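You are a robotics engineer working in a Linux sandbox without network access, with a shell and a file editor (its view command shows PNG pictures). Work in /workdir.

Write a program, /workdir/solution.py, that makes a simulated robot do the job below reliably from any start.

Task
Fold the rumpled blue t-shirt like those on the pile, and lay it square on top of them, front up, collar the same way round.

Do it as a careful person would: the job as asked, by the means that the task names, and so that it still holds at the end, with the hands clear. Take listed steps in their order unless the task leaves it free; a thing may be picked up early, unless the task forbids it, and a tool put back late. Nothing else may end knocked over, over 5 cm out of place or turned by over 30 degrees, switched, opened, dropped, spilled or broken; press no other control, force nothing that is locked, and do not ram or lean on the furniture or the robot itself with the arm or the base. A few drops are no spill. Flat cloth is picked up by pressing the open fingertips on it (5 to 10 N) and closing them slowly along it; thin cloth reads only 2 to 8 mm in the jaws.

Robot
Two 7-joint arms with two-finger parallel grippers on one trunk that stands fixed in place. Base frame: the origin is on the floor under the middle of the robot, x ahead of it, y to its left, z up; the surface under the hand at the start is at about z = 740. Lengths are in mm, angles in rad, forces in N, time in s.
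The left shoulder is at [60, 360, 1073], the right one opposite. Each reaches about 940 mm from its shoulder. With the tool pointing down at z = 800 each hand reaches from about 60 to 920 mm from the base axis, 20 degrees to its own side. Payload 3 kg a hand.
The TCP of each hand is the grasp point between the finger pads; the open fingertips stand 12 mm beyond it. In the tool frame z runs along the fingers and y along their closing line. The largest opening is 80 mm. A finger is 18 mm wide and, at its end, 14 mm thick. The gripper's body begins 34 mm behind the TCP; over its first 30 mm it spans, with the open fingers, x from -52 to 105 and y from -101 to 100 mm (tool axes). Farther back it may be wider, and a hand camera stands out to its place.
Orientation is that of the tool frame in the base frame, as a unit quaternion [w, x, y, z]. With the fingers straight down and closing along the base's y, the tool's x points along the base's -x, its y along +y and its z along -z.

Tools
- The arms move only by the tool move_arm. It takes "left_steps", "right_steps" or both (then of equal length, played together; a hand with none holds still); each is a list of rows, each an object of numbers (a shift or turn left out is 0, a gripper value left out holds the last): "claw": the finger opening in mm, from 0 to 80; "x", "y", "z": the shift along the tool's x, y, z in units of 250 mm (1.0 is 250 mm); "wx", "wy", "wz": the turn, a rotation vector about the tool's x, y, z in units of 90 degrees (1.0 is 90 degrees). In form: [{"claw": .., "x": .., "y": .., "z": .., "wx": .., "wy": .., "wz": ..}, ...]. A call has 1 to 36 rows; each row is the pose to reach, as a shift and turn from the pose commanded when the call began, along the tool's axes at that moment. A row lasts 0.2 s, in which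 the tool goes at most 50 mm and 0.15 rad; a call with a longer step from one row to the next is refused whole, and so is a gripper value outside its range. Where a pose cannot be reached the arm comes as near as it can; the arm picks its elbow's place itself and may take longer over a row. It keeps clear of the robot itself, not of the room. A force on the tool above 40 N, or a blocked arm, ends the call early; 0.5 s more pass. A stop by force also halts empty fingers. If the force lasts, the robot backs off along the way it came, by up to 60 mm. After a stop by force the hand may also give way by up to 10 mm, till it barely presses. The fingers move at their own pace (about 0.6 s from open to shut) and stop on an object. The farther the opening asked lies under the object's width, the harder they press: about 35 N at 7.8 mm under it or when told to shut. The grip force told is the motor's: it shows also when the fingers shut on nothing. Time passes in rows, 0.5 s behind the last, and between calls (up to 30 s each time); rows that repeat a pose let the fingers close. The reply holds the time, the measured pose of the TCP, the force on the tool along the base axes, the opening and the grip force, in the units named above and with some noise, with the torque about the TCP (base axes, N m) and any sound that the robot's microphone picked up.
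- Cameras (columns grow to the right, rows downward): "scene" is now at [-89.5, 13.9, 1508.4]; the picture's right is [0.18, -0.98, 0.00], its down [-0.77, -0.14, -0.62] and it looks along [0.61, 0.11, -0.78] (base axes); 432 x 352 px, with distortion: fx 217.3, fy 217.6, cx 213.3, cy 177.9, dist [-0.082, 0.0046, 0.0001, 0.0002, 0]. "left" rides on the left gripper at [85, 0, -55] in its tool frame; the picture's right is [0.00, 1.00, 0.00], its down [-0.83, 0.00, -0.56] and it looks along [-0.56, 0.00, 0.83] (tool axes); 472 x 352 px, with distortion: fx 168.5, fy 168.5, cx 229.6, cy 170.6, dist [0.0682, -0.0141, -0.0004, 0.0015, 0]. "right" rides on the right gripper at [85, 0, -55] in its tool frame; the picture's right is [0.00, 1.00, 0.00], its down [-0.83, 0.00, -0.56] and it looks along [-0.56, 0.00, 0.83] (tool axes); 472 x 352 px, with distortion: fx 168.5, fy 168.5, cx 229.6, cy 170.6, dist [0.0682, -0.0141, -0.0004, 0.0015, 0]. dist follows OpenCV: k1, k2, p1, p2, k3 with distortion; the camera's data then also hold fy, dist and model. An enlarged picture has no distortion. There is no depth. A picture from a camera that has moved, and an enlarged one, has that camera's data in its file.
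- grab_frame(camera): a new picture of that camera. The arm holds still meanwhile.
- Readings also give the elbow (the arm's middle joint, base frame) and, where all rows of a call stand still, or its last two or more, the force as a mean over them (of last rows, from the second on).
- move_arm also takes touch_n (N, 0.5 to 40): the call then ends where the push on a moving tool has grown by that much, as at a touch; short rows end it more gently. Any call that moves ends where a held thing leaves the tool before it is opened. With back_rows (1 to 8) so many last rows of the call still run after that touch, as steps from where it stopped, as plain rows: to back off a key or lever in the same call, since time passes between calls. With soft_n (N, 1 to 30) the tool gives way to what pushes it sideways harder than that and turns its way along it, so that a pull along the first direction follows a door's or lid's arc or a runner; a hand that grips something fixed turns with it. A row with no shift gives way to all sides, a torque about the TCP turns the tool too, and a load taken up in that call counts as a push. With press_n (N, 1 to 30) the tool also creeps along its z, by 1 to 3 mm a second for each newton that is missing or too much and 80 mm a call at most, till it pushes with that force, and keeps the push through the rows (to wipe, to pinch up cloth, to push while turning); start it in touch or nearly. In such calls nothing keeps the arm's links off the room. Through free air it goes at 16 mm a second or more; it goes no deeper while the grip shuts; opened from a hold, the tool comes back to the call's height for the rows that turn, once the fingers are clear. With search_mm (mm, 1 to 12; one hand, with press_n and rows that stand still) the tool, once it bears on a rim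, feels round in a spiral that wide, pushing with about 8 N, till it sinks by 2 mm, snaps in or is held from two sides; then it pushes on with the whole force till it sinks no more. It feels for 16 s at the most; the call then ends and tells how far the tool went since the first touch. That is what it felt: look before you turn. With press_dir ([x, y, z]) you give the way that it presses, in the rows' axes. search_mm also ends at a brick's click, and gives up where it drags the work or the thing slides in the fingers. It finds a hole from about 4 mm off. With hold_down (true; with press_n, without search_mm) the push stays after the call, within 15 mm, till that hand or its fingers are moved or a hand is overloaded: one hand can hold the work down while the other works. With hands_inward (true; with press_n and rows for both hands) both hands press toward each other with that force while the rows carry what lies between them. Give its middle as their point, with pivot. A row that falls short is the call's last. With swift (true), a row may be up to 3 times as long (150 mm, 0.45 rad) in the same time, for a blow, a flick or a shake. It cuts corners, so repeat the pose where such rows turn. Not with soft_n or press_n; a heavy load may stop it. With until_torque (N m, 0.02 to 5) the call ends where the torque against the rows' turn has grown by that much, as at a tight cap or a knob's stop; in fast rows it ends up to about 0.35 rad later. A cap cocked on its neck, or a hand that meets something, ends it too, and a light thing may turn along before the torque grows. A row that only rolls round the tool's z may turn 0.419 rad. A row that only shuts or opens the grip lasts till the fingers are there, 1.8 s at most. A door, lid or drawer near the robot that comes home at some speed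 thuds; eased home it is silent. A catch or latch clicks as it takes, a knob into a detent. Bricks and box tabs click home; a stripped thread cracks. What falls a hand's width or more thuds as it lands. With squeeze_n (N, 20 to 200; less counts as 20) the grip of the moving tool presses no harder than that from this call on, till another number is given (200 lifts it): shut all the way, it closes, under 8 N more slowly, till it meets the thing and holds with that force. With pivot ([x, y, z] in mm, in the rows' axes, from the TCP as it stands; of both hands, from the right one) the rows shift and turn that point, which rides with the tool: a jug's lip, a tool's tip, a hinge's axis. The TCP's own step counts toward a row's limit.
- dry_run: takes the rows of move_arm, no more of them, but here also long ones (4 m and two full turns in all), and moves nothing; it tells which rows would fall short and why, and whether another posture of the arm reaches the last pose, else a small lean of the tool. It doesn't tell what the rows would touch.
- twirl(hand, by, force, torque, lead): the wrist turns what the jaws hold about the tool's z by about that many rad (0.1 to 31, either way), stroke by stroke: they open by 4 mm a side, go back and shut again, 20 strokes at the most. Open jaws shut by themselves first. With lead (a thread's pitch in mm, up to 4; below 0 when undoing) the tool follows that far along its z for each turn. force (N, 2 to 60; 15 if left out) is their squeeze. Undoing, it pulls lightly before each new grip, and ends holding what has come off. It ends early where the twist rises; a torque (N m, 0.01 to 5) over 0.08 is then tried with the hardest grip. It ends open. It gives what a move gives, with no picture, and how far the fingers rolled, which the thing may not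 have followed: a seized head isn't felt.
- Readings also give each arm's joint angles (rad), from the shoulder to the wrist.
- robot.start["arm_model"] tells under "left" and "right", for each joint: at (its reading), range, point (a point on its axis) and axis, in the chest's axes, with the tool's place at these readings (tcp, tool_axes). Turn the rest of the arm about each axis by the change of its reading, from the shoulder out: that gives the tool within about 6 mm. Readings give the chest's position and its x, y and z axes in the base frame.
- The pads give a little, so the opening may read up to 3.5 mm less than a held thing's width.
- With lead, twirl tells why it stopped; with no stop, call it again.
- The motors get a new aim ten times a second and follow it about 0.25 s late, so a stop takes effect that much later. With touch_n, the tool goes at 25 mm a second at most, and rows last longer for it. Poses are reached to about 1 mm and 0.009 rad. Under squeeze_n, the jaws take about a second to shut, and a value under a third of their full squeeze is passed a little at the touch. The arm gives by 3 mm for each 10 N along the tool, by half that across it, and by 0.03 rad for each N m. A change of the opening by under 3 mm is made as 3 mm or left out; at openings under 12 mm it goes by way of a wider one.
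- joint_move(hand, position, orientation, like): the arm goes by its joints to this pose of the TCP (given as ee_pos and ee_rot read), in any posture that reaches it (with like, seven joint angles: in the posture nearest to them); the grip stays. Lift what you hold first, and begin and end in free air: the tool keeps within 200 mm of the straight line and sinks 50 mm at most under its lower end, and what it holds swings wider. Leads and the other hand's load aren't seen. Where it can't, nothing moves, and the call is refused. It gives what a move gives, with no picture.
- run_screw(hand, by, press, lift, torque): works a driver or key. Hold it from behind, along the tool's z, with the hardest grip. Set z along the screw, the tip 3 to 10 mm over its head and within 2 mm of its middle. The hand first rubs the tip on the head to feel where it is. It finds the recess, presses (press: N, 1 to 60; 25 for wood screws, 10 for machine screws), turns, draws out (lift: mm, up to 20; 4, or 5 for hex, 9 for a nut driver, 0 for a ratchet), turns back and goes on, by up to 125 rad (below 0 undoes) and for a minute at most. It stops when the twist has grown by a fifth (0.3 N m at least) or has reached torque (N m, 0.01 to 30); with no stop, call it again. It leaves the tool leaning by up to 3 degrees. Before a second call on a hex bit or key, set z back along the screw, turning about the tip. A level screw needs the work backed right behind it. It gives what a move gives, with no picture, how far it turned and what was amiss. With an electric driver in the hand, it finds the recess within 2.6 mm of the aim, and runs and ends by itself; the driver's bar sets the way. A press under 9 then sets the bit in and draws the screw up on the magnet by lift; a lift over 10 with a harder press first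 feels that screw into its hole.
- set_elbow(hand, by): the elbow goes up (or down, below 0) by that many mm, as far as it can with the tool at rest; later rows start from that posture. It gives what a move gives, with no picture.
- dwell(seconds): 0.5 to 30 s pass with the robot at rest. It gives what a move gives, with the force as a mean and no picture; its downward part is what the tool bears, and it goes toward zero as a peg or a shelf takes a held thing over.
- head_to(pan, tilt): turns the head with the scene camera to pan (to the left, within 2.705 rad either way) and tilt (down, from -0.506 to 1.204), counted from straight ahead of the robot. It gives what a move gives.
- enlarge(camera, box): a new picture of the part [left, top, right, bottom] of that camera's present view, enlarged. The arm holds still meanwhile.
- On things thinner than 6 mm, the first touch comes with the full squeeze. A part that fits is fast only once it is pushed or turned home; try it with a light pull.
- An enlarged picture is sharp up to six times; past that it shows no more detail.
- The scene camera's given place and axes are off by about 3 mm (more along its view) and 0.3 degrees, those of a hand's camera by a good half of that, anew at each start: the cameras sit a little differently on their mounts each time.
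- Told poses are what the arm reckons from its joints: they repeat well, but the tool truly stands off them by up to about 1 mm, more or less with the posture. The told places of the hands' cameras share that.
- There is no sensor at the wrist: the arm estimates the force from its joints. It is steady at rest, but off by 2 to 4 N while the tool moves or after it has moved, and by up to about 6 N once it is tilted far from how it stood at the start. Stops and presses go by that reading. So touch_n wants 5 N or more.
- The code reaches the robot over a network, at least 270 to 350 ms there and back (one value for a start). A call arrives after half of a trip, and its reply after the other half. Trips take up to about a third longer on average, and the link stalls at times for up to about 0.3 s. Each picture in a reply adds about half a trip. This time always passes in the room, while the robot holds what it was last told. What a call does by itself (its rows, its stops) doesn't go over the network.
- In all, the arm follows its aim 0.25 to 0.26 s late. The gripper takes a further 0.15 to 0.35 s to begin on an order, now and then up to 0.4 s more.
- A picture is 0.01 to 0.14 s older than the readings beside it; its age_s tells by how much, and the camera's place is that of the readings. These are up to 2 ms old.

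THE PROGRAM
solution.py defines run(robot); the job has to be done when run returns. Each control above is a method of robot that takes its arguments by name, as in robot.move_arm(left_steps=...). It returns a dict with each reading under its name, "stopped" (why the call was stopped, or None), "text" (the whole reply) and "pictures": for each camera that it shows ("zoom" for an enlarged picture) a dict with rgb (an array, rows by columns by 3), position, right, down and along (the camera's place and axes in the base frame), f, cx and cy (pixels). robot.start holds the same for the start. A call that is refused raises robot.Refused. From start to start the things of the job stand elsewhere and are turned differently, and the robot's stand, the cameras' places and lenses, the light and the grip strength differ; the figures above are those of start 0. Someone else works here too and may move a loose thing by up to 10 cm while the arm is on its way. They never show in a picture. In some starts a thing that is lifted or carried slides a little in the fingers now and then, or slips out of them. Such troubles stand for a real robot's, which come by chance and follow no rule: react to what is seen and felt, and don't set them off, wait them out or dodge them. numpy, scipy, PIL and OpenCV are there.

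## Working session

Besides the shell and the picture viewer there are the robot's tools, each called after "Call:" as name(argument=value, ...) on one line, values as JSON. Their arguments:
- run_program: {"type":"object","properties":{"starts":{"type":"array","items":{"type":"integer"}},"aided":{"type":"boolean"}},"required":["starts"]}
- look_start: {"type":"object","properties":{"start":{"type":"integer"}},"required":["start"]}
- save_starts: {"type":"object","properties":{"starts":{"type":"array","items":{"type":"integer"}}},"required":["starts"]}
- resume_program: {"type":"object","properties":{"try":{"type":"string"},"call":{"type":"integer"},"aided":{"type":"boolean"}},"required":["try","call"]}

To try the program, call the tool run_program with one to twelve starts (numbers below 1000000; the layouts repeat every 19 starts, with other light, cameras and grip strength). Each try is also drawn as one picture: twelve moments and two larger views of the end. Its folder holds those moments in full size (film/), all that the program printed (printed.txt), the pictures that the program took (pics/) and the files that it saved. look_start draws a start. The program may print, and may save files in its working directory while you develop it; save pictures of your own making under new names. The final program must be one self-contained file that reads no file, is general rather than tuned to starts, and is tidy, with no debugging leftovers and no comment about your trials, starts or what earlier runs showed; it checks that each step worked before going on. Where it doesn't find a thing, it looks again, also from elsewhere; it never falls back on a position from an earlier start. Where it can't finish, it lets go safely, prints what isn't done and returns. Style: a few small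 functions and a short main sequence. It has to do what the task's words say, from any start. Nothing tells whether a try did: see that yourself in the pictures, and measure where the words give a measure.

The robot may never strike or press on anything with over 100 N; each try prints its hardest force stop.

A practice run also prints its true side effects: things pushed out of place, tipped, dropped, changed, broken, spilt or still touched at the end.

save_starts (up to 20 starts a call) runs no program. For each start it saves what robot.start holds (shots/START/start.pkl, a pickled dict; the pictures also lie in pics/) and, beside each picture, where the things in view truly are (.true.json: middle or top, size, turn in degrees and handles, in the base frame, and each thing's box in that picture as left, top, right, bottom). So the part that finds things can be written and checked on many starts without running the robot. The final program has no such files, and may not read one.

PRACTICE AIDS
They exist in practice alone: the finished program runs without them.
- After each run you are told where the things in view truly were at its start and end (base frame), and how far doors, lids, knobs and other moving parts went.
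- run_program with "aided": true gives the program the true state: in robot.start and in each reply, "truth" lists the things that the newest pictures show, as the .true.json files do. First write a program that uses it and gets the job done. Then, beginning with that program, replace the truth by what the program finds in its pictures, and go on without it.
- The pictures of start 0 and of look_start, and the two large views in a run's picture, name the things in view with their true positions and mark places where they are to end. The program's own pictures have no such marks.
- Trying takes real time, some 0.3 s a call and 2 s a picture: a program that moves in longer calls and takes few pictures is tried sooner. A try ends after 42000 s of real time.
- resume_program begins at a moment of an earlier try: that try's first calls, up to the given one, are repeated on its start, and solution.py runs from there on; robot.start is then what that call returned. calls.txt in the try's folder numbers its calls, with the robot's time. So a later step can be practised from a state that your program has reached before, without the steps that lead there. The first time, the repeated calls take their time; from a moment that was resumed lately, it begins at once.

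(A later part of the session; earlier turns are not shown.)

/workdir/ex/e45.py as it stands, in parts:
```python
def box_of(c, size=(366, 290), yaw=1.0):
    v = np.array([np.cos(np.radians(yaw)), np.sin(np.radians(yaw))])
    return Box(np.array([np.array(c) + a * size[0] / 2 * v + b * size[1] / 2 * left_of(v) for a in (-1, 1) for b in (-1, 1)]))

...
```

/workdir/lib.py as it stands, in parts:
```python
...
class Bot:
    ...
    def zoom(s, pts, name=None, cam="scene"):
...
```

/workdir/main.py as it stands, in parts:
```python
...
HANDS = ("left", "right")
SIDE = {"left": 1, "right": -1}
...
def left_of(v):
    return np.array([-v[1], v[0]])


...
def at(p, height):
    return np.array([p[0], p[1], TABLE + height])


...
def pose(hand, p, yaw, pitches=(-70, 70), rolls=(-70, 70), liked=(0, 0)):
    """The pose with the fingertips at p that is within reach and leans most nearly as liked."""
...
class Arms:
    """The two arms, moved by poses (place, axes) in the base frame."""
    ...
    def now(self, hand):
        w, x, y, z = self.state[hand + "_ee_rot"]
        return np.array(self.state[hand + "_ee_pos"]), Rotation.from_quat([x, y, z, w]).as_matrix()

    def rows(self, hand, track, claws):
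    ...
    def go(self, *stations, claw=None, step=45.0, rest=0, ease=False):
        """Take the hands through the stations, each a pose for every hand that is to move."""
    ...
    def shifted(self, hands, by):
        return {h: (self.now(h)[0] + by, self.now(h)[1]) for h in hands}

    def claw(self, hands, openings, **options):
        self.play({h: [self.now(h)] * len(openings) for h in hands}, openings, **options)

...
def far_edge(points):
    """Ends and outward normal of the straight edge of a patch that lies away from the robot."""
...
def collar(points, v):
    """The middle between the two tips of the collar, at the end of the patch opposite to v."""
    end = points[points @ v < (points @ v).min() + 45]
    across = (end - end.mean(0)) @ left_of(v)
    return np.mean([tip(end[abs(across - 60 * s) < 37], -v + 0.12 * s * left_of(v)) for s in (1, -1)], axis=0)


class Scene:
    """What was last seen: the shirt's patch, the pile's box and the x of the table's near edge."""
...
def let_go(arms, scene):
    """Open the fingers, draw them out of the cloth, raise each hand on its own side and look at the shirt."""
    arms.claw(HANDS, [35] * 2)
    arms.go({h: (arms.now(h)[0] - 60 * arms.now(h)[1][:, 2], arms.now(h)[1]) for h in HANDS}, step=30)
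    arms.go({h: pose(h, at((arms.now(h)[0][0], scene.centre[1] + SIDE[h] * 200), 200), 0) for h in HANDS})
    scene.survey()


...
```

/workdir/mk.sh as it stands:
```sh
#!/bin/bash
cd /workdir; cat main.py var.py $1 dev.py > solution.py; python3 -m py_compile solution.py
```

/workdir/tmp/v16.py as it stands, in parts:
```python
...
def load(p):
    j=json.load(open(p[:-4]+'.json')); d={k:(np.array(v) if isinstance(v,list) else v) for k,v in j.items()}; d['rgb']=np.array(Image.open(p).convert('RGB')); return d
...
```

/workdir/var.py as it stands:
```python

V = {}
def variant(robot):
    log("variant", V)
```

```bash
cd /workdir; sed -n 318,345p main.py; for s in 116 16 18 13; do echo == $s; ls runs/055_start$s; done; cat runs/055_start116/log.txt | tail -25 | cut -c1-330
```

```text
# ---------------------------------------------------------------- handling cloth

def lift_off(arms):
    """Ease the fingertips straight up off the table."""
    for _ in range(3):
        arms.play({h: [arms.shifted([h], [0, 0, z])[h] for z in (1, 3, 6, 12)] for h in HANDS})
        if not arms.state["stopped"]:
            return


def pinch(arms, scene, grips, opening, thick):
    """Press the open fingertips on the cloth and shut them; grips holds (place, yaw, pitches) by hand."""
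    above = [{h: spot(h, p, z, yaw, pitches) for h, (p, yaw, pitches) in grips.items()} for z in (110, 50, thick + 3)]
    arms.go(above[0], claw=opening, rest=1)
    scene.check_unmoved({h: grip[0] for h, grip in grips.items()})
    arms.go(*above[1:], step=25)
    arms.claw(HANDS, [opening] * 9 + [0, 0], press_n=8.5)
    if arms.state["stopped"]:
        arms.claw(HANDS, [0] * 3)
    lift_off(arms)
    arms.check_hold(Missed)


def clamp(arms, scene, pins, v):
    """Take all layers of an edge: one finger pins the cloth, the other comes along the table against v."""
    def closing(height, opening, pitch):
== 116
calls.txt
film
film.png
log.txt
pics
printed.txt
solution.py
v005_start.png
v022_side.png
v036_side.png
== 16
calls.txt
film
film.png
log.txt
pics
printed.txt
solution.py
v005_start.png
v022_side.png
v037_side.png
== 18
calls.txt
film
film.png
log.txt
pics
printed.txt
relief_a.pkl
relief_c.pkl
s065_hover.png
s104_done.png
solution.py
v005_start.png
v022_side.png
v037_side.png
v052_package.png
v054_pile.png
v074_pile.png
v103_pile.png
== 13
calls.txt
film
film.png
log.txt
pics
printed.txt
relief_0.pkl
relief_a.pkl
relief_c.pkl
s065_hover.png
s112_done.png
solution.py
v005_start.png
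v022_side.png
v037_side.png
v052_package.png
v054_pile.png
v074_pile.png
v111_pile.png
#41 move_arm t=87.4/1565 l[510,-189,763] F-0.7 o41.9 q[0.9,0.9,0.0,1.8,-0.1,0.2,0.1] r[736,-133,761] F-0.6 o42.1 q[0.6,1.0,-0.4,1.4,0.5,0.8,0.1]
#42 move_arm t=91.5/1728 l[514,-192,758] F8.9 o4.7 q[0.9,0.9,0.0,1.7,-0.1,0.2,0.1] r[736,-131,757] F9.5 o3.1 q[0.6,1.0,-0.4,1.4,0.5,0.8,0.1]
#43 move_arm t=93.9/1822 l[512,-192,765] F-2.0 o4.5 q[0.9,0.9,0.0,1.7,-0.1,0.2,0.1] r[736,-132,764] F-0.2 o3.1 q[0.6,1.0,-0.4,1.4,0.5,0.8,0.1]
#44 move_arm t=98.6/2002 l[503,74,827] F-0.9 o4.3 q[1.8,0.8,-1.1,2.3,0.5,0.5,1.2] r[730,18,799] F-0.9 o3.1 q[0.6,1.1,-0.2,1.1,0.2,1.0,0.4]
Traceback (most recent call last):
  File "solution.py", line 635, in run
    attempt(to_do[0][1], arms, scene)
    ~~~~~~~^^^^^^^^^^^^^^^^^^^^^^^^^^
  File "solution.py", line 602, in attempt
    return step(arms, scene, extra)
  File "solution.py", line 473, in fold_side
    arms.go(*map(swung, np.linspace(0, np.pi, 9)[1:]))
    ~~~~~~~^^^^^^^^^^^^^^^^^^^^^^^^^^^^^^^^^^^^^^^^^^^
  File "solution.py", line 146, in go
    self.play({h: t[i:i + ROWS] for h, t in tracks.items()}, [claw] * ROWS)
    ~~~~~~~~~^^^^^^^^^^^^^^^^^^^^^^^^^^^^^^^^^^^^^^^^^^^^^^^^^^^^^^^^^^^^^^
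  File "solution.py", line 133, in play
    require(miss < 25, self.state["stopped"] or "a hand fell %.0f mm short of its place" % miss)
    ~~~~~~~^^^^^^^^^^^^^^^^^^^^^^^^^^^^^^^^^^^^^^^^^^^^^^^^^^^^^^^^^^^^^^^^^^^^^^^^^^^^^^^^^^^^^
  File "solution.py", line 38, in require
    raise error(otherwise)
<run_path>.Failed: a hand fell 53 mm short of its place

#45 move_arm t=100.2/2062 l[503,74,827] F-0.6 o35.3 q[1.8,0.8,-1.1,2.3,0.5,0.5,1.2] r[731,17,799] F1.2 o35.1 q[0.6,1.1,-0.2,1.1,0.2,1.0,0.4]
#46 move_arm t=101.9/2113 l[503,74,930] F-2.6 o35.3 q[2.1,0.7,-1.4,2.3,0.4,0.7,1.2] r[731,17,939] F0.3 o35.1 q[0.6,0.9,-0.2,1.1,0.2,1.2,0.4]
```

```bash
cd /workdir; cat runs/055_start18/calls.txt | cut -c1-140 | sed -n 55,100p; cat runs/055_start18/log.txt | grep -n -A22 "^length" | cut -c1-330
```

```text
55 117.5 s move_arm
56 117.9 s grab_frame
57 118.5 s grab_frame
58 120.7 s move_arm
59 129.8 s move_arm
60 131.4 s move_arm
61 136.7 s move_arm
62 139.9 s move_arm
63 145.4 s move_arm
64 145.8 s grab_frame
65 146.4 s enlarge
66 151.9 s move_arm
67 153.6 s move_arm
68 155.6 s move_arm
69 157.0 s move_arm
70 158.7 s move_arm
71 161.7 s move_arm
72 166.1 s move_arm
73 167.3 s move_arm
74 167.7 s grab_frame
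75 169.6 s move_arm
76 169.9 s enlarge
77 172.7 s move_arm
78 173.1 s enlarge
79 175.1 s move_arm
80 175.4 s enlarge
81 177.5 s move_arm
82 177.8 s enlarge
83 180.4 s move_arm
84 183.5 s move_arm
85 185.2 s move_arm
86 188.2 s move_arm
87 190.1 s move_arm
88 193.1 s move_arm
89 195.6 s move_arm
90 198.0 s move_arm
91 200.4 s move_arm
92 202.6 s move_arm
93 204.7 s move_arm
94 206.9 s move_arm
95 208.9 s move_arm
96 211.0 s move_arm
97 213.6 s move_arm
98 215.7 s move_arm
99 217.8 s move_arm
100 219.8 s move_arm
67:length 334.5 skew -1.5 far [174.0, 1.0]
68-#61 move_arm t=136.7/2805 l[750,169,1094] F-1.0 o7.7 q[0.1,0.3,0.2,1.7,0.2,0.7,-1.5] r[744,-30,1096] F3.1 o7.7 q[0.4,0.5,0.0,1.5,-0.0,0.8,-1.1]
69-#62 move_arm t=139.9/2928 l[578,170,1176] F-2.3 o7.7 q[0.0,-0.3,0.3,2.2,0.3,0.8,-1.5] r[573,-31,1175] F2.1 o7.7 q[0.5,-0.1,0.1,2.0,-0.1,0.8,-0.9]
70-#63 move_arm t=145.4/3120 l[630,-333,1161] F0.3 o7.7 q[0.8,0.8,0.2,0.9,-0.5,0.5,-0.4] r[635,-536,1166] F3.1 o7.7 q[0.2,-0.0,-0.5,1.9,0.3,1.0,-2.1]
71-   truth {centre: [635, -442, 1008], corners: [[601, -566, 870], [650, -565, 1015], [664, -318, 1054], [606, -300, 832]], top_z: 1179, own_corners: [[625, -418, 938], [651, -514, 942], [581, -521, 892], [615, -431, 899]], lies_open: 07, neck: [659, -443, 802]}
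72-   truth {centre: [636, -442, 1008], corners: [[602, -566, 870], [651, -565, 1016], [664, -318, 1054], [607, -300, 832]], top_z: 1179, own_corners: [[626, -418, 938], [651, -514, 942], [582, -519, 892], [616, -431, 899]], lies_open: 07, neck: [661, -443, 802]}
73-#66 move_arm t=151.9/3387 l[334,-343,812] F1.2 o7.7 q[0.9,0.9,0.4,1.5,-0.3,0.5,-0.2] r[336,-538,813] F4.1 o8.0 q[0.0,0.1,-0.6,2.8,0.5,0.4,-2.6]
74-#67 move_arm t=153.6/3472 l[334,-342,811] F-1.3 o23.7 q[0.9,0.9,0.4,1.5,-0.3,0.5,-0.2] r[336,-538,812] F2.9 o23.7 q[0.0,0.1,-0.6,2.8,0.5,0.4,-2.6]
75-#68 move_arm t=155.6/3563 l[273,-341,811] F-3.4 o43.8 q[1.0,0.9,0.3,1.6,-0.3,0.4,-0.1] r[277,-543,811] F3.5 o43.8 q[-0.1,0.0,-0.7,2.9,0.5,0.6,-2.8]
76-#69 move_arm t=157.0/3621 l[275,-341,866] F-3.3 o43.5 q[0.8,0.8,0.5,1.6,-0.2,0.6,-0.3] r[278,-541,865] F2.7 o43.8 q[-0.2,-0.2,-0.6,2.9,-0.1,0.7,-2.2]
77-#70 move_arm t=158.7/3683 l[275,-341,866] F-2.5 o0.0 q[0.8,0.8,0.5,1.6,-0.2,0.6,-0.3] r[278,-541,865] F2.7 o0.0 q[-0.2,-0.2,-0.6,2.9,-0.1,0.7,-2.2]
78-#71 move_arm t=161.7/3699 l[462,-337,1092] F-1.2 o49.6 q[0.8,0.8,0.5,1.0,-0.2,1.2,-0.4] r[466,-538,1091] F3.2 o49.9 q[-0.0,-0.3,-0.4,2.3,0.0,1.2,-2.0]
79-#72 move_arm t=166.1/3703 l[515,250,1124] F-2.3 o49.6 q[0.1,-0.1,0.1,2.0,0.1,1.5,0.2] r[533,-438,1124] F1.6 o49.9 q[-0.1,-0.1,-0.1,2.0,-0.0,1.5,-0.1]
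80-#73 move_arm t=167.3/3704 l[515,250,1124] F-3.2 o49.6 q[0.1,-0.1,0.1,2.0,0.1,1.5,0.2] r[513,-438,1125] F1.5 o49.9 q[-0.1,-0.1,-0.1,2.0,-0.0,1.5,-0.1]
81-   truth {centre: [433, -435, 793], corners: [[261, -320, 794], [284, -563, 794], [615, -568, 781], [608, -293, 785]], top_z: 824, own_corners: [[491, -397, 797], [508, -493, 796], [504, -524, 780], [507, -419, 793]], lies_open: 0.3, neck: [639, -433, 781]}
82-done [-14.5, 1.6] 391.6 302.2
83-#75 move_arm t=169.6/3706 l[515,249,1124] F-1.2 o49.6 q[0.1,-0.1,0.1,2.0,0.1,1.5,0.2] r[501,-328,1146] F0.4 o49.9 q[0.0,-0.2,0.0,2.1,0.0,1.5,0.1]
84-#76 move_arm t=172.7/3709 l[515,249,1124] F-2.4 o49.6 q[0.1,-0.1,0.1,2.0,0.1,1.5,0.2] r[593,-438,1145] F1.8 o49.9 q[-0.1,0.1,-0.1,1.7,-0.0,1.6,-0.1]
85-#77 move_arm t=175.1/3711 l[515,248,1124] F-4.1 o49.6 q[0.1,-0.1,0.1,2.0,0.1,1.5,0.2] r[502,-548,1145] F1.6 o49.9 q[-0.2,-0.1,-0.2,1.9,-0.1,1.5,-0.3]
86-#78 move_arm t=177.5/3713 l[515,249,1124] F-3.9 o49.6 q[0.1,-0.1,0.1,2.0,0.1,1.5,0.2] r[423,-439,1146] F1.5 o49.9 q[-0.1,-0.4,-0.1,2.3,-0.1,1.6,-0.2]
87-#79 move_arm t=180.4/3716 l[515,249,1124] F-3.1 o49.6 q[0.1,-0.1,0.1,2.0,0.1,1.5,0.2] r[334,-440,854] F1.3 o32.6 q[-0.2,-0.2,-0.1,2.9,-0.1,0.7,-0.2]
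88-#80 move_arm t=183.5/3781 l[515,249,1123] F-1.9 o49.6 q[0.1,-0.1,0.1,2.0,0.1,1.5,0.2] r[290,-441,855] F0.6 o32.6 q[-0.2,-0.2,-0.1,2.9,-0.2,0.9,-0.1]
89-#81 move_arm t=185.2/3782 l[515,249,1124] F-2.0 o49.6 q[0.1,-0.1,0.1,2.0,0.1,1.5,0.2] r[332,-352,856] F-0.7 o32.6 q[0.0,-0.2,0.0,2.9,0.0,0.7,0.0]
```

```bash
cd /workdir; for s in 13 32 51 10 117 123 114 5 12 18; do echo "== $s"; grep -A12 "^length" runs/055_start$s/log.txt | grep -E "^length|truth" | cut -c1-250 | sed -e 's/own_corners.*lies_open/../' | head -2; grep "^pile" runs/055_start$s/log.txt; grep truth runs/055_start$s/log.txt | tail -1 | sed -e 's/own_corners.*lies_open/../'| cut -c1-250; done; cat sum.py
```

```text
== 13
length 328.2 skew 7.1 far [160.9, 18.7]
   truth {centre: [672, -470, 1011], corners: [[599, -392, 919], [618, -568, 887], [688, -598, 1041], [710, -348, 1058]], top_z: 1183, ..: 07, neck: [703, -
pile [514.5, -484.4] 1.0 360.8 286.0
   truth {centre: [482, -486, 791], corners: [[344, -350, 792], [318, -608, 791], [669, -606, 788], [643, -357, 783]], top_z: 815, ..: 0.29, neck: [683, -497, 781]}
== 32
length 331.3 skew 5.9 far [158.4, 22.0]
   truth {centre: [673, -464, 1007], corners: [[648, -597, 849], [688, -598, 1130], [710, -347, 1072], [643, -348, 890]], top_z: 1178, ..: 07, neck: [706, -
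pile [518.2, -485.1] 1.0 357.3 283.4
   truth {centre: [494, -473, 792], corners: [[336, -358, 800], [344, -618, 800], [708, -566, 783], [655, -352, 791]], top_z: 816, ..: 0.29, neck: [699, -485, 781]}
== 51
length 336.6 skew 8.0 far [159.5, 21.5]
   truth {centre: [676, -464, 1009], corners: [[637, -563, 936], [694, -600, 1130], [721, -354, 1074], [661, -318, 842]], top_z: 1183, ..: 08, neck: [707, -
pile [521.8, -483.9] 1.4 357.0 283.0
   truth {centre: [504, -479, 792], corners: [[359, -353, 796], [361, -629, 799], [729, -555, 778], [659, -337, 778]], top_z: 818, ..: 0.28, neck: [710, -476, 780]}
== 10
length 332.1 skew 8.6 far [174.0, 0.9]
   truth {centre: [743, -388, 1006], corners: [[706, -519, 839], [757, -515, 1048], [789, -272, 1062], [734, -255, 1145]], top_z: 1176, ..: 07, neck: [757, 
pile [571.1, -386.1] 1.0 359.6 284.9
   truth {centre: [556, -387, 792], corners: [[405, -257, 795], [409, -521, 790], [764, -470, 777], [720, -251, 786]], top_z: 818, ..: 0.29, neck: [752, -390, 781]}
== 117
length 337.6 skew 3.2 far [174.0, 2.1]
   truth {centre: [637, -481, 1008], corners: [[616, -613, 914], [650, -614, 1050], [672, -365, 1014], [607, -357, 860]], top_z: 1175, ..: 07, neck: [665, -
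pile [468.4, -486.8] 1.4 359.9 284.7
   truth {centre: [450, -481, 791], corners: [[286, -368, 793], [295, -619, 790], [619, -621, 784], [621, -345, 788]], top_z: 817, ..: 0.29, neck: [643, -476, 781]}
== 123
length 331.8 skew 10.2 far [174.0, -0.7]
   truth {centre: [641, -387, 1004], corners: [[617, -249, 861], [610, -511, 859], [659, -514, 1143], [667, -261, 1070]], top_z: 1176, ..: 07, neck: [668, -
pile [470.6, -385.7] 0.4 357.8 282.5
   truth {centre: [458, -387, 792], corners: [[298, -253, 792], [300, -511, 794], [646, -502, 786], [629, -251, 783]], top_z: 818, ..: 0.3, neck: [661, -382, 780]}
== 114
length 330.1 skew -0.5 far [174.0, 2.0]
   truth {centre: [691, -388, 998], corners: [[661, -515, 866], [705, -520, 1046], [716, -262, 1055], [648, -251, 842]], top_z: 1180, ..: 07, neck: [721, -3
pile [520.4, -386.1] 1.3 356.3 283.0
   truth {centre: [509, -386, 791], corners: [[345, -264, 800], [361, -525, 792], [676, -526, 781], [718, -302, 781]], top_z: 817, ..: 0.29, neck: [708, -382, 781]}
== 5
length 338.5 skew 6.4 far [174.0, -0.6]
   truth {centre: [644, -431, 1011], corners: [[580, -527, 932], [661, -558, 1080], [676, -308, 1061], [615, -297, 857]], top_z: 1183, ..: 07, neck: [680, -
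pile [471.6, -430.9] 0.5 359.7 284.4
   truth {centre: [455, -430, 792], corners: [[303, -296, 797], [305, -564, 794], [634, -549, 787], [671, -353, 779]], top_z: 817, ..: 0.29, neck: [659, -427, 781]}
== 12
length 330.4 skew 2.9 far [174.0, -0.6]
   truth {centre: [643, -488, 1009], corners: [[571, -573, 943], [658, -618, 1051], [685, -368, 1061], [623, -355, 888]], top_z: 1177, ..: 07, neck: [676, -
pile [470.6, -485.8] 0.5 357.7 282.4
   truth {centre: [451, -485, 792], corners: [[302, -351, 795], [298, -618, 785], [611, -620, 782], [624, -352, 786]], top_z: 819, ..: 0.29, neck: [642, -486, 781]}
== 18
length 334.5 skew -1.5 far [174.0, 1.0]
   truth {centre: [635, -442, 1008], corners: [[601, -566, 870], [650, -565, 1015], [664, -318, 1054], [606, -300, 832]], top_z: 1179, ..: 07, neck: [659, -
pile [464.7, -438.2] 1.0 360.4 285.5
   truth {centre: [428, -436, 790], corners: [[253, -311, 802], [274, -562, 785], [604, -578, 784], [605, -292, 789]], top_z: 816, ..: 0.31, neck: [633, -434, 781]}
import sys,glob,re,os
for r in sorted(glob.glob(f'/workdir/runs/{sys.argv[1]}*'),key=lambda r:int(r.split('start')[1])):
    L=open(r+'/log.txt').read().split('\n'); out=[r.split('start')[1]+':']; on=False; necks=[]
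    for i,l in enumerate(L):
        l=l.replace('np.float64','')
        if l.startswith('variant'): out.append(re.sub(r"[{}' ]","",l[8:]))
        if l.startswith('package'): out.append('P '+re.sub(r'\.\d','',l[8:]).replace(', ',','))
        if l.startswith('length'):
            on=True; out.append('o'+'/'.join(re.findall(r' o([\d.]+)',[x for x in L[:i] if x.startswith('#')][-1]))); out.append(l[l.index('skew'):].replace(', ',','))
        if on and 'truth' in l and 'neck' in l:
            n=re.search(r'neck: (\[[^]]*\])',l).group(1).replace(' ','')
            if n not in necks: necks.append(n)
            last=l
        if l.startswith(('MISSED','REFUSED')) or 'stopped' in l or 'Failed:' in l: out.append('!!'+(l[l.index('stopped'):] if 'stopped' in l else l)[:90])
        if l.startswith('done'): out.append(l)
    if necks: out.append('\n     necks '+''.join(necks)+' sleeves '+''.join(re.findall(r'\[[^][]*\]',last[last.index('own_c'):])[2:4]).replace(' ','')+' '+re.search(r'top_z: \d+',last).group(0))
    print(*out)
```

```bash
cd /workdir; ls shots | tr '\n' ' '; python3 - <<'E'
import json,glob
for s in (13,18,32,51,5,12):
    for f in glob.glob(f'shots/{s}/pics/*scene*.true.json')[:1]:
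        t=json.load(open(f)); t=t if isinstance(t,list) else t['things']
        print(s,[(x['name'],{k:v for k,v in x.items() if k not in('name','box')}) for x in t if 'blue t-shirt'!=x['name']])
E
python3 -c "
import cv2,numpy as np
ims=[cv2.imread(f'/workdir/runs/055_start{s}/v054_pile.png') for s in (13,18)]
import glob
ims+= [cv2.imread(sorted(glob.glob(f'/workdir/runs/055_start{s}/v*_pile.png'))[0]) for s in (5,51)]
out=[]
for im,c in zip(ims,((524,-484),(474,-434),(474,-434),(524,-484))):
    r=499-int((c[0]-150)/2); k=799-int((c[1]+800)/2)
    p=im[r-120:r+120,k-100:k+100].copy(); p=cv2.resize(p,None,fx=2,fy=2,interpolation=cv2.INTER_CUBIC)
    cv2.rectangle(p,(200-143,240-186),(200+143,240+186),(0,255,255),1); out.append(p)
cv2.imwrite('/workdir/tmp/a.png',np.hstack(out))"
```

```text
0 1 10 11 12 13 14 15 16 17 18 19 2 20 22 24 3 32 39 4 41 43 5 51 58 6 60 62 7 70 77 79 8 81 89 9 13 [('folded blue t-shirt', {'centre': [524.0, -484.0, 769.0], 'size': [286.0, 372.0, 20.0], 'yaw': -89.0, 'tilt': 0, 'foot_top_z': [760.0, 779.0]}), ('folded blue t-shirt', {'centre': [541.0, -479.0, 749.0], 'size': [286.0, 372.0, 20.0], 'yaw': -91.0, 'tilt': 0, 'foot_top_z': [736.0, 762.0]})]
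18 [('folded blue t-shirt', {'centre': [474.0, -434.0, 769.0], 'size': [286.0, 372.0, 20.0], 'yaw': -89.0, 'tilt': 0, 'foot_top_z': [760.0, 779.0]}), ('folded blue t-shirt', {'centre': [491.0, -429.0, 749.0], 'size': [286.0, 372.0, 20.0], 'yaw': -91.0, 'tilt': 0, 'foot_top_z': [736.0, 762.0]})]
32 [('folded blue t-shirt', {'centre': [524.0, -484.0, 769.0], 'size': [286.0, 372.0, 20.0], 'yaw': -89.0, 'tilt': 0, 'foot_top_z': [760.0, 779.0]}), ('folded blue t-shirt', {'centre': [541.0, -479.0, 749.0], 'size': [286.0, 372.0, 20.0], 'yaw': -91.0, 'tilt': 0, 'foot_top_z': [736.0, 762.0]})]
51 [('folded blue t-shirt', {'centre': [524.0, -484.0, 769.0], 'size': [286.0, 372.0, 20.0], 'yaw': -89.0, 'tilt': 0, 'foot_top_z': [760.0, 779.0]}), ('folded blue t-shirt', {'centre': [541.0, -479.0, 749.0], 'size': [286.0, 372.0, 20.0], 'yaw': -91.0, 'tilt': 0, 'foot_top_z': [736.0, 762.0]})]
5 [('folded blue t-shirt', {'centre': [474.0, -434.0, 769.0], 'size': [286.0, 372.0, 20.0], 'yaw': -89.0, 'tilt': 0, 'foot_top_z': [760.0, 779.0]}), ('folded blue t-shirt', {'centre': [491.0, -429.0, 749.0], 'size': [286.0, 372.0, 20.0], 'yaw': -91.0, 'tilt': 0, 'foot_top_z': [736.0, 762.0]})]
12 [('folded blue t-shirt', {'centre': [474.0, -484.0, 769.0], 'size': [286.0, 372.0, 20.0], 'yaw': -89.0, 'tilt': 0, 'foot_top_z': [760.0, 779.0]}), ('folded blue t-shirt', {'centre': [491.0, -479.0, 749.0], 'size': [286.0, 372.0, 20.0], 'yaw': -91.0, 'tilt': 0, 'foot_top_z': [736.0, 762.0]})]
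```

View /workdir/tmp/a.png

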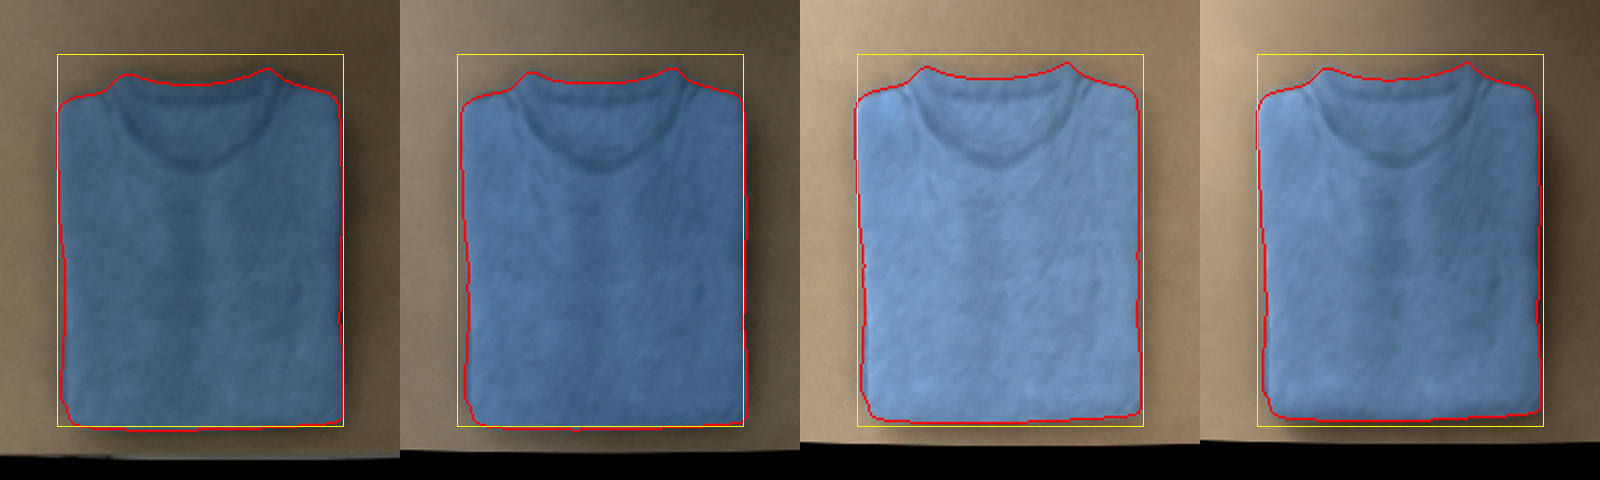

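```bash
cd /workdir; grep -E "^(right|left|cuff|overview|edge)" runs/055_start116/log.txt | cut -c1-200; cat > ex/e46.py <<'E'

def run(robot):
    arms = Arms(robot)
    print(robot.start["text"][:1500])
    goal = {h: (np.array([*arms.now(h)[0][:2], 774.0]), arms.now(h)[1]) for h in HANDS}
    for hs in (HANDS, ("left",), ("right",)):
        r = robot.dry_run(**{h + "_steps": arms.rows(h, [goal[h]], [None]) for h in hs})
        print(hs, r["text"][:600])
    try:
        arms.go(goal)
    except Failed as e:
        print("F", e)
    print(arms.state["text"][:1200])
E
./mk.sh ex/e46.py
```

```text
overview None [558.0, 112.8] [581.4, -384.6] 371.5 308.0 346.0
edge 346.0 neck 32.0 lane 99.4
left length 375.5 v 0.4 neck [376.4, 94.5] ends [241.1, -249.1] out [286.7, 309.4]
cuff 14.0
right length 375.2 v 0.6 neck [380.1, 97.5] ends [133.0, -243.1] out [143.5, 310.9]
cuff 19.6
```

Call:
resume_program(try="055_start116", call=44, aided=true)

```text
start 116: the program ran to its end; ended at 101 s after 4 calls; force stops 0; side effects: ln tee is still touched; picture: runs/056_start116/film.png
truly, at the start (base frame, mm): blue t-shirt middle [676.0, 109.0, 751.0], its own corners (two of the hem, then the upper outer ends) [[416.0, 324.0, 742.0], [448.0, -116.0, 741.0], [830.0, -140.0, 763.0], [806.0, 350.0, 741.0]], the middle of its top edge [835.0, 105.0, 742.0], 56% lying open; folded blue t-shirt middle [574.0, -384.0, 769.0], turned -89.0 degrees; folded blue t-shirt middle [591.0, -379.0, 749.0], turned -91.0 degrees
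truly, at the end (base frame, mm): blue t-shirt middle [586.0, 99.0, 754.0], its own corners (two of the hem, then the upper outer ends) [[534.0, 140.0, 754.0], [497.0, 30.0, 757.0], [490.0, 63.0, 769.0], [488.0, 136.0, 759.0]], the middle of its top edge [392.0, 96.0, 742.0], 29% lying open; folded blue t-shirt middle [591.0, -379.0, 749.0], turned -91.0 degrees; folded blue t-shirt middle [574.0, -384.0, 769.0], turned -89.0 degrees
clock: 98.6
left_ee_pos: [503.2, 74.0, 826.6]
left_ee_rot: [0.225, -0.367, 0.898, 0.093]
left_wrist_force: [1.2, -0.8, -0.9]
left_moment: [0.0, -0.05, 0.07]
left_opening: 4.3
left_finger_force: 26.2
left_joint angles: [1.827, 0.845, -1.052, 2.309, 0.511, 0.461, 1.237]
left_elbow: [62.9, 87.1, 1252.1]
left hand out of reach, approached as far as the arm can: row 17 (row 17: the arm would meet the other arm; short by 9.0 mm and 0.035 rad)
right_ee_pos: [730.4, 17.8, 798.9]
right_ee_rot: [0.001, -0.004, 1.0, 0.001]
right_wrist_force: [-2.9, 1.0, -0.9]
right_moment: [0.05, 0.07, -0.15]
right_opening: 3.1
right_finger_force: 26.0
right_joint angles: [0.632, 1.079, -0.192, 1.096, 0.204, 0.981, 0.419]
right_elbow: [325.0, -185.0, 1151.0]
left joints allow a turn about the tool's z of: [5.76, -1.222]
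right joints allow a turn about the tool's z of: [1.222, -4.363]
chest position: [-0.2, -0.1, 1072.9]
chest axes: [[1.0, 0.0, 0.0], [0.0, 1.0, 0.0], [0.0, 0.0, 1.0]]
head pan, tilt: [0.482, 0.939]
('left', 'right') every row is in reach
('left',) every row is in reach
('right',) every row is in reach
clock: 101.0
left_ee_pos: [502.4, 74.1, 774.6]
left_ee_rot: [0.225, -0.367, 0.898, 0.093]
left_wrist_force: [1.9, -1.7, 0.1]
left_moment: [0.18, -0.05, -0.06]
left_opening: 4.3
left_finger_force: 26.3
left_joint angles: [1.717, 0.918, -0.909, 2.267, 0.564, 0.379, 1.243]
left_elbow: [83.1, 71.8, 1225.1]
right_ee_pos: [730.8, 17.3, 774.4]
right_ee_rot: [0.001, -0.004, 1.0, 0.001]
right_wrist_force: [-3.0, 3.0, 1.8]
right_moment: [-0.18, -0.02, -0.13]
right_opening: 3.1
right_finger_force: 26.3
right_joint angles: [0.625, 1.129, -0.185, 1.066, 0.206, 0.96, 0.419]
right_elbow: [328.8, -184.9, 1135.0]
left joints allow a turn about the tool's z of: [5.934, -1.222]
right joints allow a turn about the tool's z of: [1.745, -4.363]
chest position: [-0.2, -0.2, 1072.9]
chest axes: [[1.0, 0.0, 0.0001], [0.0, 1.0, 0.0], [-0.0001, 0.0, 1.0]]
head pan, tilt: [0.482, 0.939]
```

```bash
cd /workdir; grep -vE "^  File|^    " runs/055_start16/log.txt | sed -n '/^right/,$p' | cut -c1-260 | head -30; sed -n 40,60p runs/055_start16/calls.txt | tr '\n' ';'; ls runs/055_start16/pics | tail -12; grep -E "^(overview|edge)" runs/055_start16/log.txt; for s in 13 32 51 10 117 123 114 5 12 18 16; do echo $s $(grep excess runs/055_start$s/log.txt); done
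```

```text
right length 376.0 v -3.2 neck [297.1, 87.0] ends [142.9, -235.4] out [147.4, 301.6]
cuff 14.0
#38 move_arm t=80.3/1377 l[384,149,955] F-0.7 o35.5 q[0.6,-0.4,0.0,2.9,0.4,0.3,-0.7] r[633,-158,902] F1.9 o34.8 q[0.5,0.4,-0.1,2.0,0.1,0.8,0.3]
#39 move_arm t=83.3/1379 l[394,-204,864] F-0.6 o42.5 q[1.0,0.5,0.1,2.1,-0.2,0.2,0.3] r[632,-158,862] F1.2 o41.4 q[0.5,0.5,-0.1,2.0,0.1,0.7,0.3]
wrong right 0 0
wrong left 0 0
#42 move_arm t=86.2/1397 l[393,-205,764] F1.7 o42.5 q[1.0,0.7,-0.0,2.0,-0.3,0.1,0.4] r[632,-158,761] F1.5 o41.4 q[0.4,0.7,-0.1,2.0,0.1,0.5,0.3]
#43 move_arm t=90.2/1547 l[397,-208,758] F8.5 o4.4 q[1.0,0.8,-0.0,2.0,-0.3,0.1,0.4] r[633,-155,757] F8.5 o2.6 q[0.4,0.7,-0.1,2.0,0.1,0.5,0.3]
#44 move_arm t=91.8/1608 l[396,-207,766] F-0.5 o4.1 q[1.0,0.7,-0.0,2.0,-0.3,0.1,0.3] r[632,-158,764] F0.2 o2.2 q[0.4,0.7,-0.1,2.0,0.1,0.5,0.3]
#45 move_arm t=96.2/1778 l[405,68,776] F-0.5 o3.7 q[1.8,0.7,-0.9,2.5,0.6,0.3,1.3] r[636,-23,774] F1.4 o2.2 q[0.6,0.8,-0.1,1.7,0.1,0.6,0.5]
#46 move_arm t=97.8/1839 l[404,68,776] F-0.2 o34.8 q[1.8,0.7,-0.9,2.5,0.6,0.3,1.3] r[636,-24,773] F1.4 o35.5 q[0.6,0.8,-0.1,1.7,0.1,0.6,0.5]
#47 move_arm t=99.2/1888 l[390,54,832] F-0.6 o34.8 q[2.1,0.6,-1.1,2.5,0.5,0.5,1.4] r[636,-24,833] F-0.2 o35.5 q[0.6,0.7,-0.1,1.7,0.1,0.7,0.5]
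#48 move_arm t=101.6/1964 l[389,269,954] F-0.2 o34.8 q[2.7,0.6,-2.3,2.8,0.6,0.8,-0.2] r[636,-130,952] F0.5 o35.5 q[0.5,0.3,-0.1,1.9,0.0,0.9,0.4]
#49 move_arm t=103.8/1970 l[534,270,1126] F-1.0 o34.8 q[2.1,0.2,-2.0,2.0,0.2,1.5,0.1] r[535,-130,1125] F1.1 o35.5 q[0.5,0.1,-0.1,1.8,0.1,1.5,0.4]
#50 joint_move t=108.1/1974 l[534,269,1125] F0.4 o34.8 q[0.2,-0.1,-0.1,2.0,0.0,1.5,0.2] r[534,-130,1125] F1.8 o35.5 q[0.5,0.1,-0.1,1.8,0.1,1.5,0.4]
   truth {centre: [497, 67, 753], corners: [[310, -42, 751], [657, -123, 778], [666, 203, 751], [318, 234, 747]], top_z: 802, own_corners: [[443, 138, 756], [456, -14, 753], [449, 52, 757], [383, 125, 746]], lies_open: 0.33, neck: [298, 82, 744]}
excess right 60.2
Traceback (most recent call last):
<run_path>.Failed: the right side still sticks out

#53 move_arm t=110.3/1977 l[534,269,1125] F0.4 o34.8 q[0.2,-0.1,-0.1,2.0,0.0,1.5,0.2] r[534,-130,1125] F1.7 o35.5 q[0.5,0.1,-0.1,1.8,0.1,1.5,0.4]
#54 move_arm t=111.3/1978 l[534,269,1125] F0.4 o34.8 q[0.2,-0.1,-0.1,2.0,0.0,1.5,0.2] r[534,-130,1125] F1.8 o35.5 q[0.5,0.1,-0.1,1.8,0.1,1.5,0.4]
40 83.6 s grab_frame;41 84.1 s grab_frame;42 86.2 s move_arm;43 90.2 s move_arm;44 91.8 s move_arm;45 96.2 s move_arm;46 97.8 s move_arm;47 99.2 s move_arm;48 101.6 s move_arm;49 103.8 s move_arm;50 108.1 s joint_move;51 108.4 s grab_frame;52 108.8 s grab_frame;53 110.3 s move_arm;54 111.3 s move_arm;047_left.json
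047_left.png
048_right.json
048_right.png
052_right.json
052_right.png
053_left.json
053_left.png
067_left.json
067_left.png
068_right.json
068_right.png
overview None [438.0, 67.8] [482.0, -447.0] 372.0 310.0 248.0
edge 248.0 neck 48.0 lane 70
13 excess left -6.5 excess right 2.3
32 excess left -5.2 excess right 3.0
51 excess left -1.2 excess right 6.2
10 excess left -8.6 excess right -1.4
117 excess left -5.1 excess right -5.2
123 excess left -4.2 excess right 3.5
114 excess left -1.7 excess right -3.8
5 excess left -11.0 excess right -1.5
12 excess left 2.5 excess right 1.3
18 excess left -5.5 excess right -11.0
16 excess left -1.2 excess right 60.2
```

```bash
cd /workdir; ls runs/055_start16/film; python3 -c "
import cv2,numpy as np,glob
a=[cv2.resize(cv2.imread('/workdir/runs/055_start16/pics/'+n),None,fx=1.7,fy=1.7,interpolation=cv2.INTER_CUBIC) for n in ('067_left.png','068_right.png')]
cv2.imwrite('/workdir/tmp/a.png',np.hstack(a))"
```

```text
00_0s.png
01_9s.png
02_16s.png
03_29s.png
04_36s.png
05_48s.png
06_59s.png
07_70s.png
08_83s.png
09_96s.png
10_102s.png
11_111s.png
```

View /workdir/tmp/a.png

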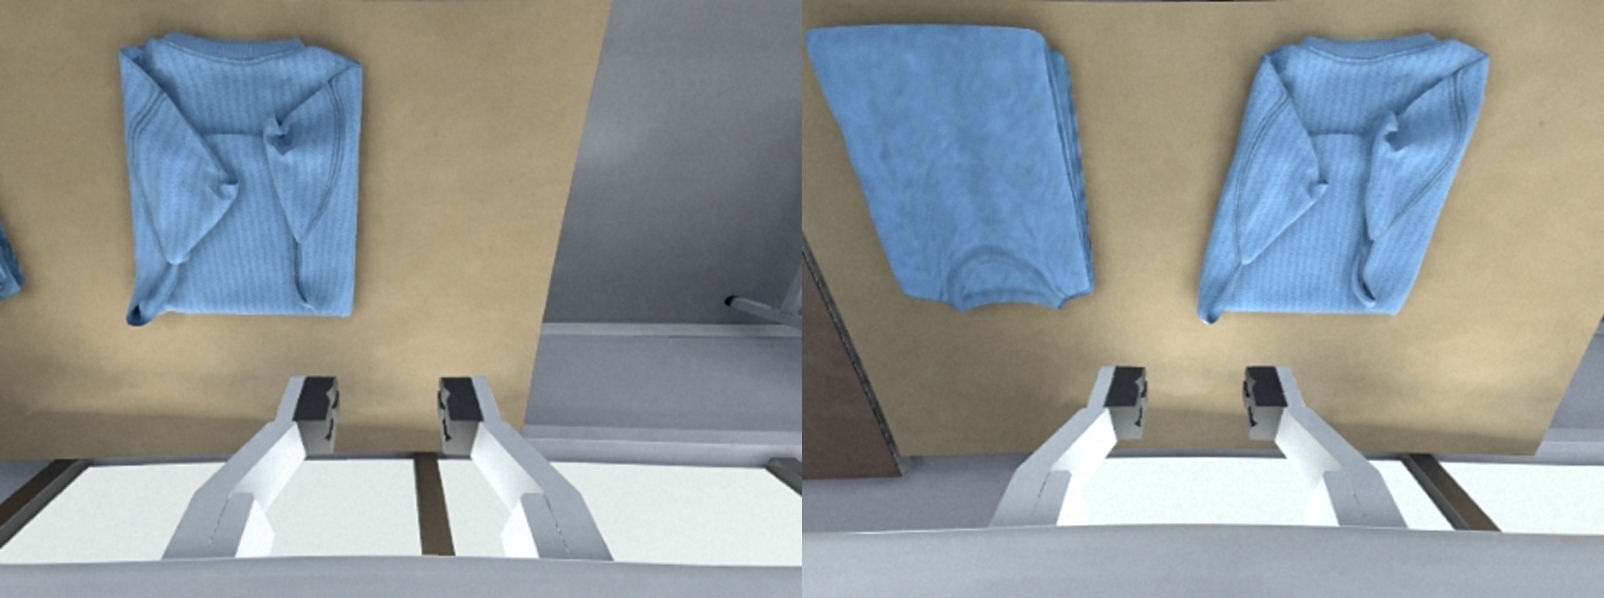

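```bash
cd /workdir; cat > ex/e47.py <<'E'

def run(robot):
    arms = Arms(robot); scene = Scene(arms)
    Z = lambda n: zoom(arms, n, (60, 60, 400, 320))
    Z("down")
    arms.claw(HANDS, [35] * 2); Z("open")
    arms.go({h: (arms.now(h)[0] - 60 * arms.now(h)[1][:, 2], arms.now(h)[1]) for h in HANDS}, step=30); Z("up")
    arms.go({h: pose(h, at((arms.now(h)[0][0], 70 + SIDE[h] * 200), 200), 0) for h in HANDS}); Z("out")
E
./mk.sh ex/e47.py
```

```text
(no output)
```

Call:
resume_program(try="055_start16", call=45, aided=true)

```text
start 16: the program ran to its end; ended at 106 s after 11 calls; force stops 0; side effects: none; picture: runs/057_start16/film.png
truly, at the start (base frame, mm): blue t-shirt middle [563.0, 74.0, 751.0], its own corners (two of the hem, then the upper outer ends) [[299.0, 283.0, 742.0], [339.0, -156.0, 741.0], [722.0, -173.0, 763.0], [688.0, 317.0, 741.0]], the middle of its top edge [722.0, 73.0, 742.0], 56% lying open; folded blue t-shirt middle [474.0, -434.0, 769.0], turned -89.0 degrees; folded blue t-shirt middle [491.0, -429.0, 749.0], turned -91.0 degrees
truly, at the end (base frame, mm): blue t-shirt middle [496.0, 70.0, 754.0], its own corners (two of the hem, then the upper outer ends) [[443.0, 138.0, 756.0], [446.0, -6.0, 753.0], [433.0, 59.0, 761.0], [383.0, 125.0, 746.0]], the middle of its top edge [298.0, 82.0, 743.0], 32% lying open; folded blue t-shirt middle [474.0, -434.0, 769.0], turned -89.0 degrees; folded blue t-shirt middle [491.0, -429.0, 749.0], turned -91.0 degrees
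```

```bash
cd /workdir; python3 -c "
import cv2,numpy as np,glob
fs=sorted(glob.glob('/workdir/runs/057_start16/z*.png')); print(fs)
a=[cv2.imread(f) for f in fs]; a=[cv2.resize(x[:,x.shape[1]//2:],(600,460)) for x in a]
cv2.imwrite('/workdir/tmp/a.png',np.vstack([np.hstack(a[:2]),np.hstack(a[2:])]))"; grep truth runs/057_start16/log.txt | cut -c1-250
```

```text
['/workdir/runs/057_start16/z002_down.png', '/workdir/runs/057_start16/z005_open.png', '/workdir/runs/057_start16/z008_up.png', '/workdir/runs/057_start16/z011_out.png']
   truth {centre: [492, 78, 754], corners: [[314, -57, 760], [660, -62, 765], [666, 202, 751], [318, 234, 747]], top_z: 788, own_corners: [[443, 138, 756], [441, -1, 750], [394, 59, 775], [382, 125, 745]], lies_open: 0.3, neck: [298, 82, 743]}
   truth {centre: [493, 75, 754], corners: [[314, -58, 759], [660, -79, 748], [666, 202, 751], [318, 234, 747]], top_z: 788, own_corners: [[443, 138, 756], [442, -2, 752], [403, 67, 759], [383, 125, 745]], lies_open: 0.31, neck: [298, 82, 743]}
   truth {centre: [494, 74, 755], corners: [[315, -57, 760], [661, -80, 745], [666, 202, 751], [318, 234, 747]], top_z: 823, own_corners: [[443, 138, 756], [442, -2, 752], [406, 67, 763], [383, 125, 745]], lies_open: 0.31, neck: [298, 82, 743]}
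   truth {centre: [494, 74, 755], corners: [[315, -57, 760], [661, -80, 744], [666, 202, 751], [318, 234, 747]], top_z: 823, own_corners: [[443, 138, 756], [442, -2, 752], [406, 67, 763], [383, 125, 745]], lies_open: 0.31, neck: [298, 82, 743]}
   truth {centre: [496, 70, 754], corners: [[313, -48, 756], [660, -93, 743], [666, 202, 751], [318, 234, 747]], top_z: 805, own_corners: [[443, 138, 756], [446, -6, 753], [433, 59, 761], [383, 125, 746]], lies_open: 0.32, neck: [298, 82, 743]}
```

View /workdir/tmp/a.png

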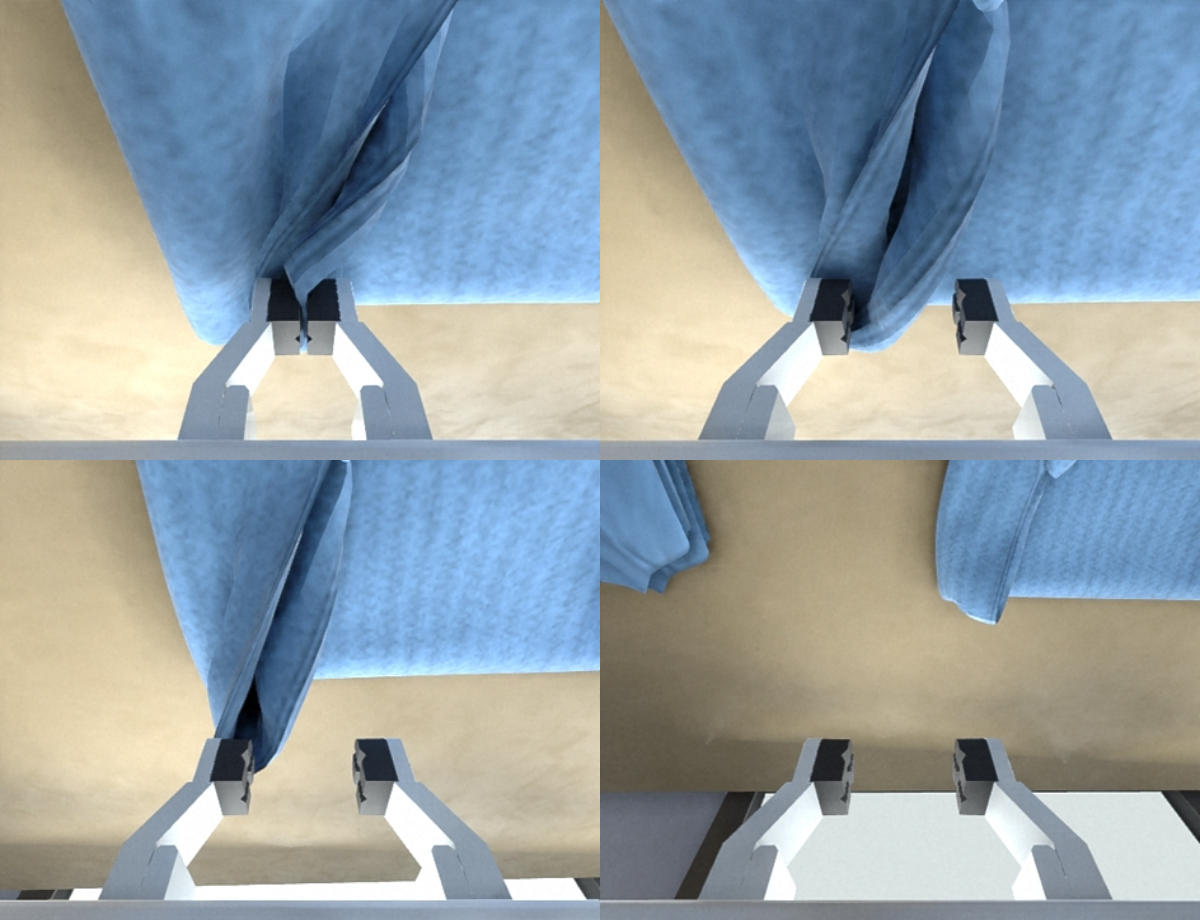

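```bash
cd /workdir; cat > ex/e47.py <<'E'

def run(robot):
    arms = Arms(robot); scene = Scene(arms)
    scene.pile = box_of((482, -447), (372, 310)); scene.centre = np.array([460.0, 70])
    Z = lambda n: zoom(arms, n, (60, 60, 400, 320))
    arms.claw(HANDS, [35] * 2); Z("open")
    arms.go(arms.shifted(["right"], [0, 25, 100]), step=30); Z("up")
    let_go(arms, scene); Z("out")
    ends, v = far_edge(scene.shirt)
    print("ends", [(ends[h] - collar(scene.shirt, v)) @ left_of(v) for h in HANDS])
E
./mk.sh ex/e47.py
```

```text
(no output)
```

Call:
resume_program(try="055_start16", call=45, aided=true)

```text
start 16: the program ran to its end; ended at 96 s after 0 calls; force stops 0; side effects: ln tee is still touched; picture: runs/058_start16/film.png
truly, at the start (base frame, mm): blue t-shirt middle [563.0, 74.0, 751.0], its own corners (two of the hem, then the upper outer ends) [[299.0, 283.0, 742.0], [339.0, -156.0, 741.0], [722.0, -173.0, 763.0], [688.0, 317.0, 741.0]], the middle of its top edge [722.0, 73.0, 742.0], 56% lying open; folded blue t-shirt middle [474.0, -434.0, 769.0], turned -89.0 degrees; folded blue t-shirt middle [491.0, -429.0, 749.0], turned -91.0 degrees
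truly, at the end (base frame, mm): blue t-shirt middle [492.0, 78.0, 754.0], its own corners (two of the hem, then the upper outer ends) [[443.0, 138.0, 756.0], [441.0, -1.0, 750.0], [395.0, 59.0, 775.0], [383.0, 125.0, 745.0]], the middle of its top edge [298.0, 82.0, 743.0], 30% lying open; folded blue t-shirt middle [491.0, -429.0, 749.0], turned -91.0 degrees; folded blue t-shirt middle [474.0, -434.0, 769.0], turned -89.0 degrees
EXC NameError("name 'box_of' is not defined")
```

```bash
cd /workdir; cat ex/base62.py ex/e47.py > ex/e47b.py; ./mk.sh ex/e47b.py
```

```text
(no output)
```

Call:
resume_program(try="055_start16", call=45, aided=true)

```text
start 16: the program ran to its end; ended at 115 s after 15 calls; force stops 0; side effects: none; picture: runs/059_start16/film.png
truly, at the start (base frame, mm): blue t-shirt middle [563.0, 74.0, 751.0], its own corners (two of the hem, then the upper outer ends) [[299.0, 283.0, 742.0], [339.0, -156.0, 741.0], [722.0, -173.0, 763.0], [688.0, 317.0, 741.0]], the middle of its top edge [722.0, 73.0, 742.0], 56% lying open; folded blue t-shirt middle [474.0, -434.0, 769.0], turned -89.0 degrees; folded blue t-shirt middle [491.0, -429.0, 749.0], turned -91.0 degrees
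truly, at the end (base frame, mm): blue t-shirt middle [493.0, 75.0, 754.0], its own corners (two of the hem, then the upper outer ends) [[443.0, 138.0, 756.0], [442.0, -2.0, 752.0], [403.0, 67.0, 763.0], [383.0, 125.0, 745.0]], the middle of its top edge [298.0, 82.0, 743.0], 31% lying open
ends [np.float64(132.44438084618122), np.float64(-152.92967293850342)]
```

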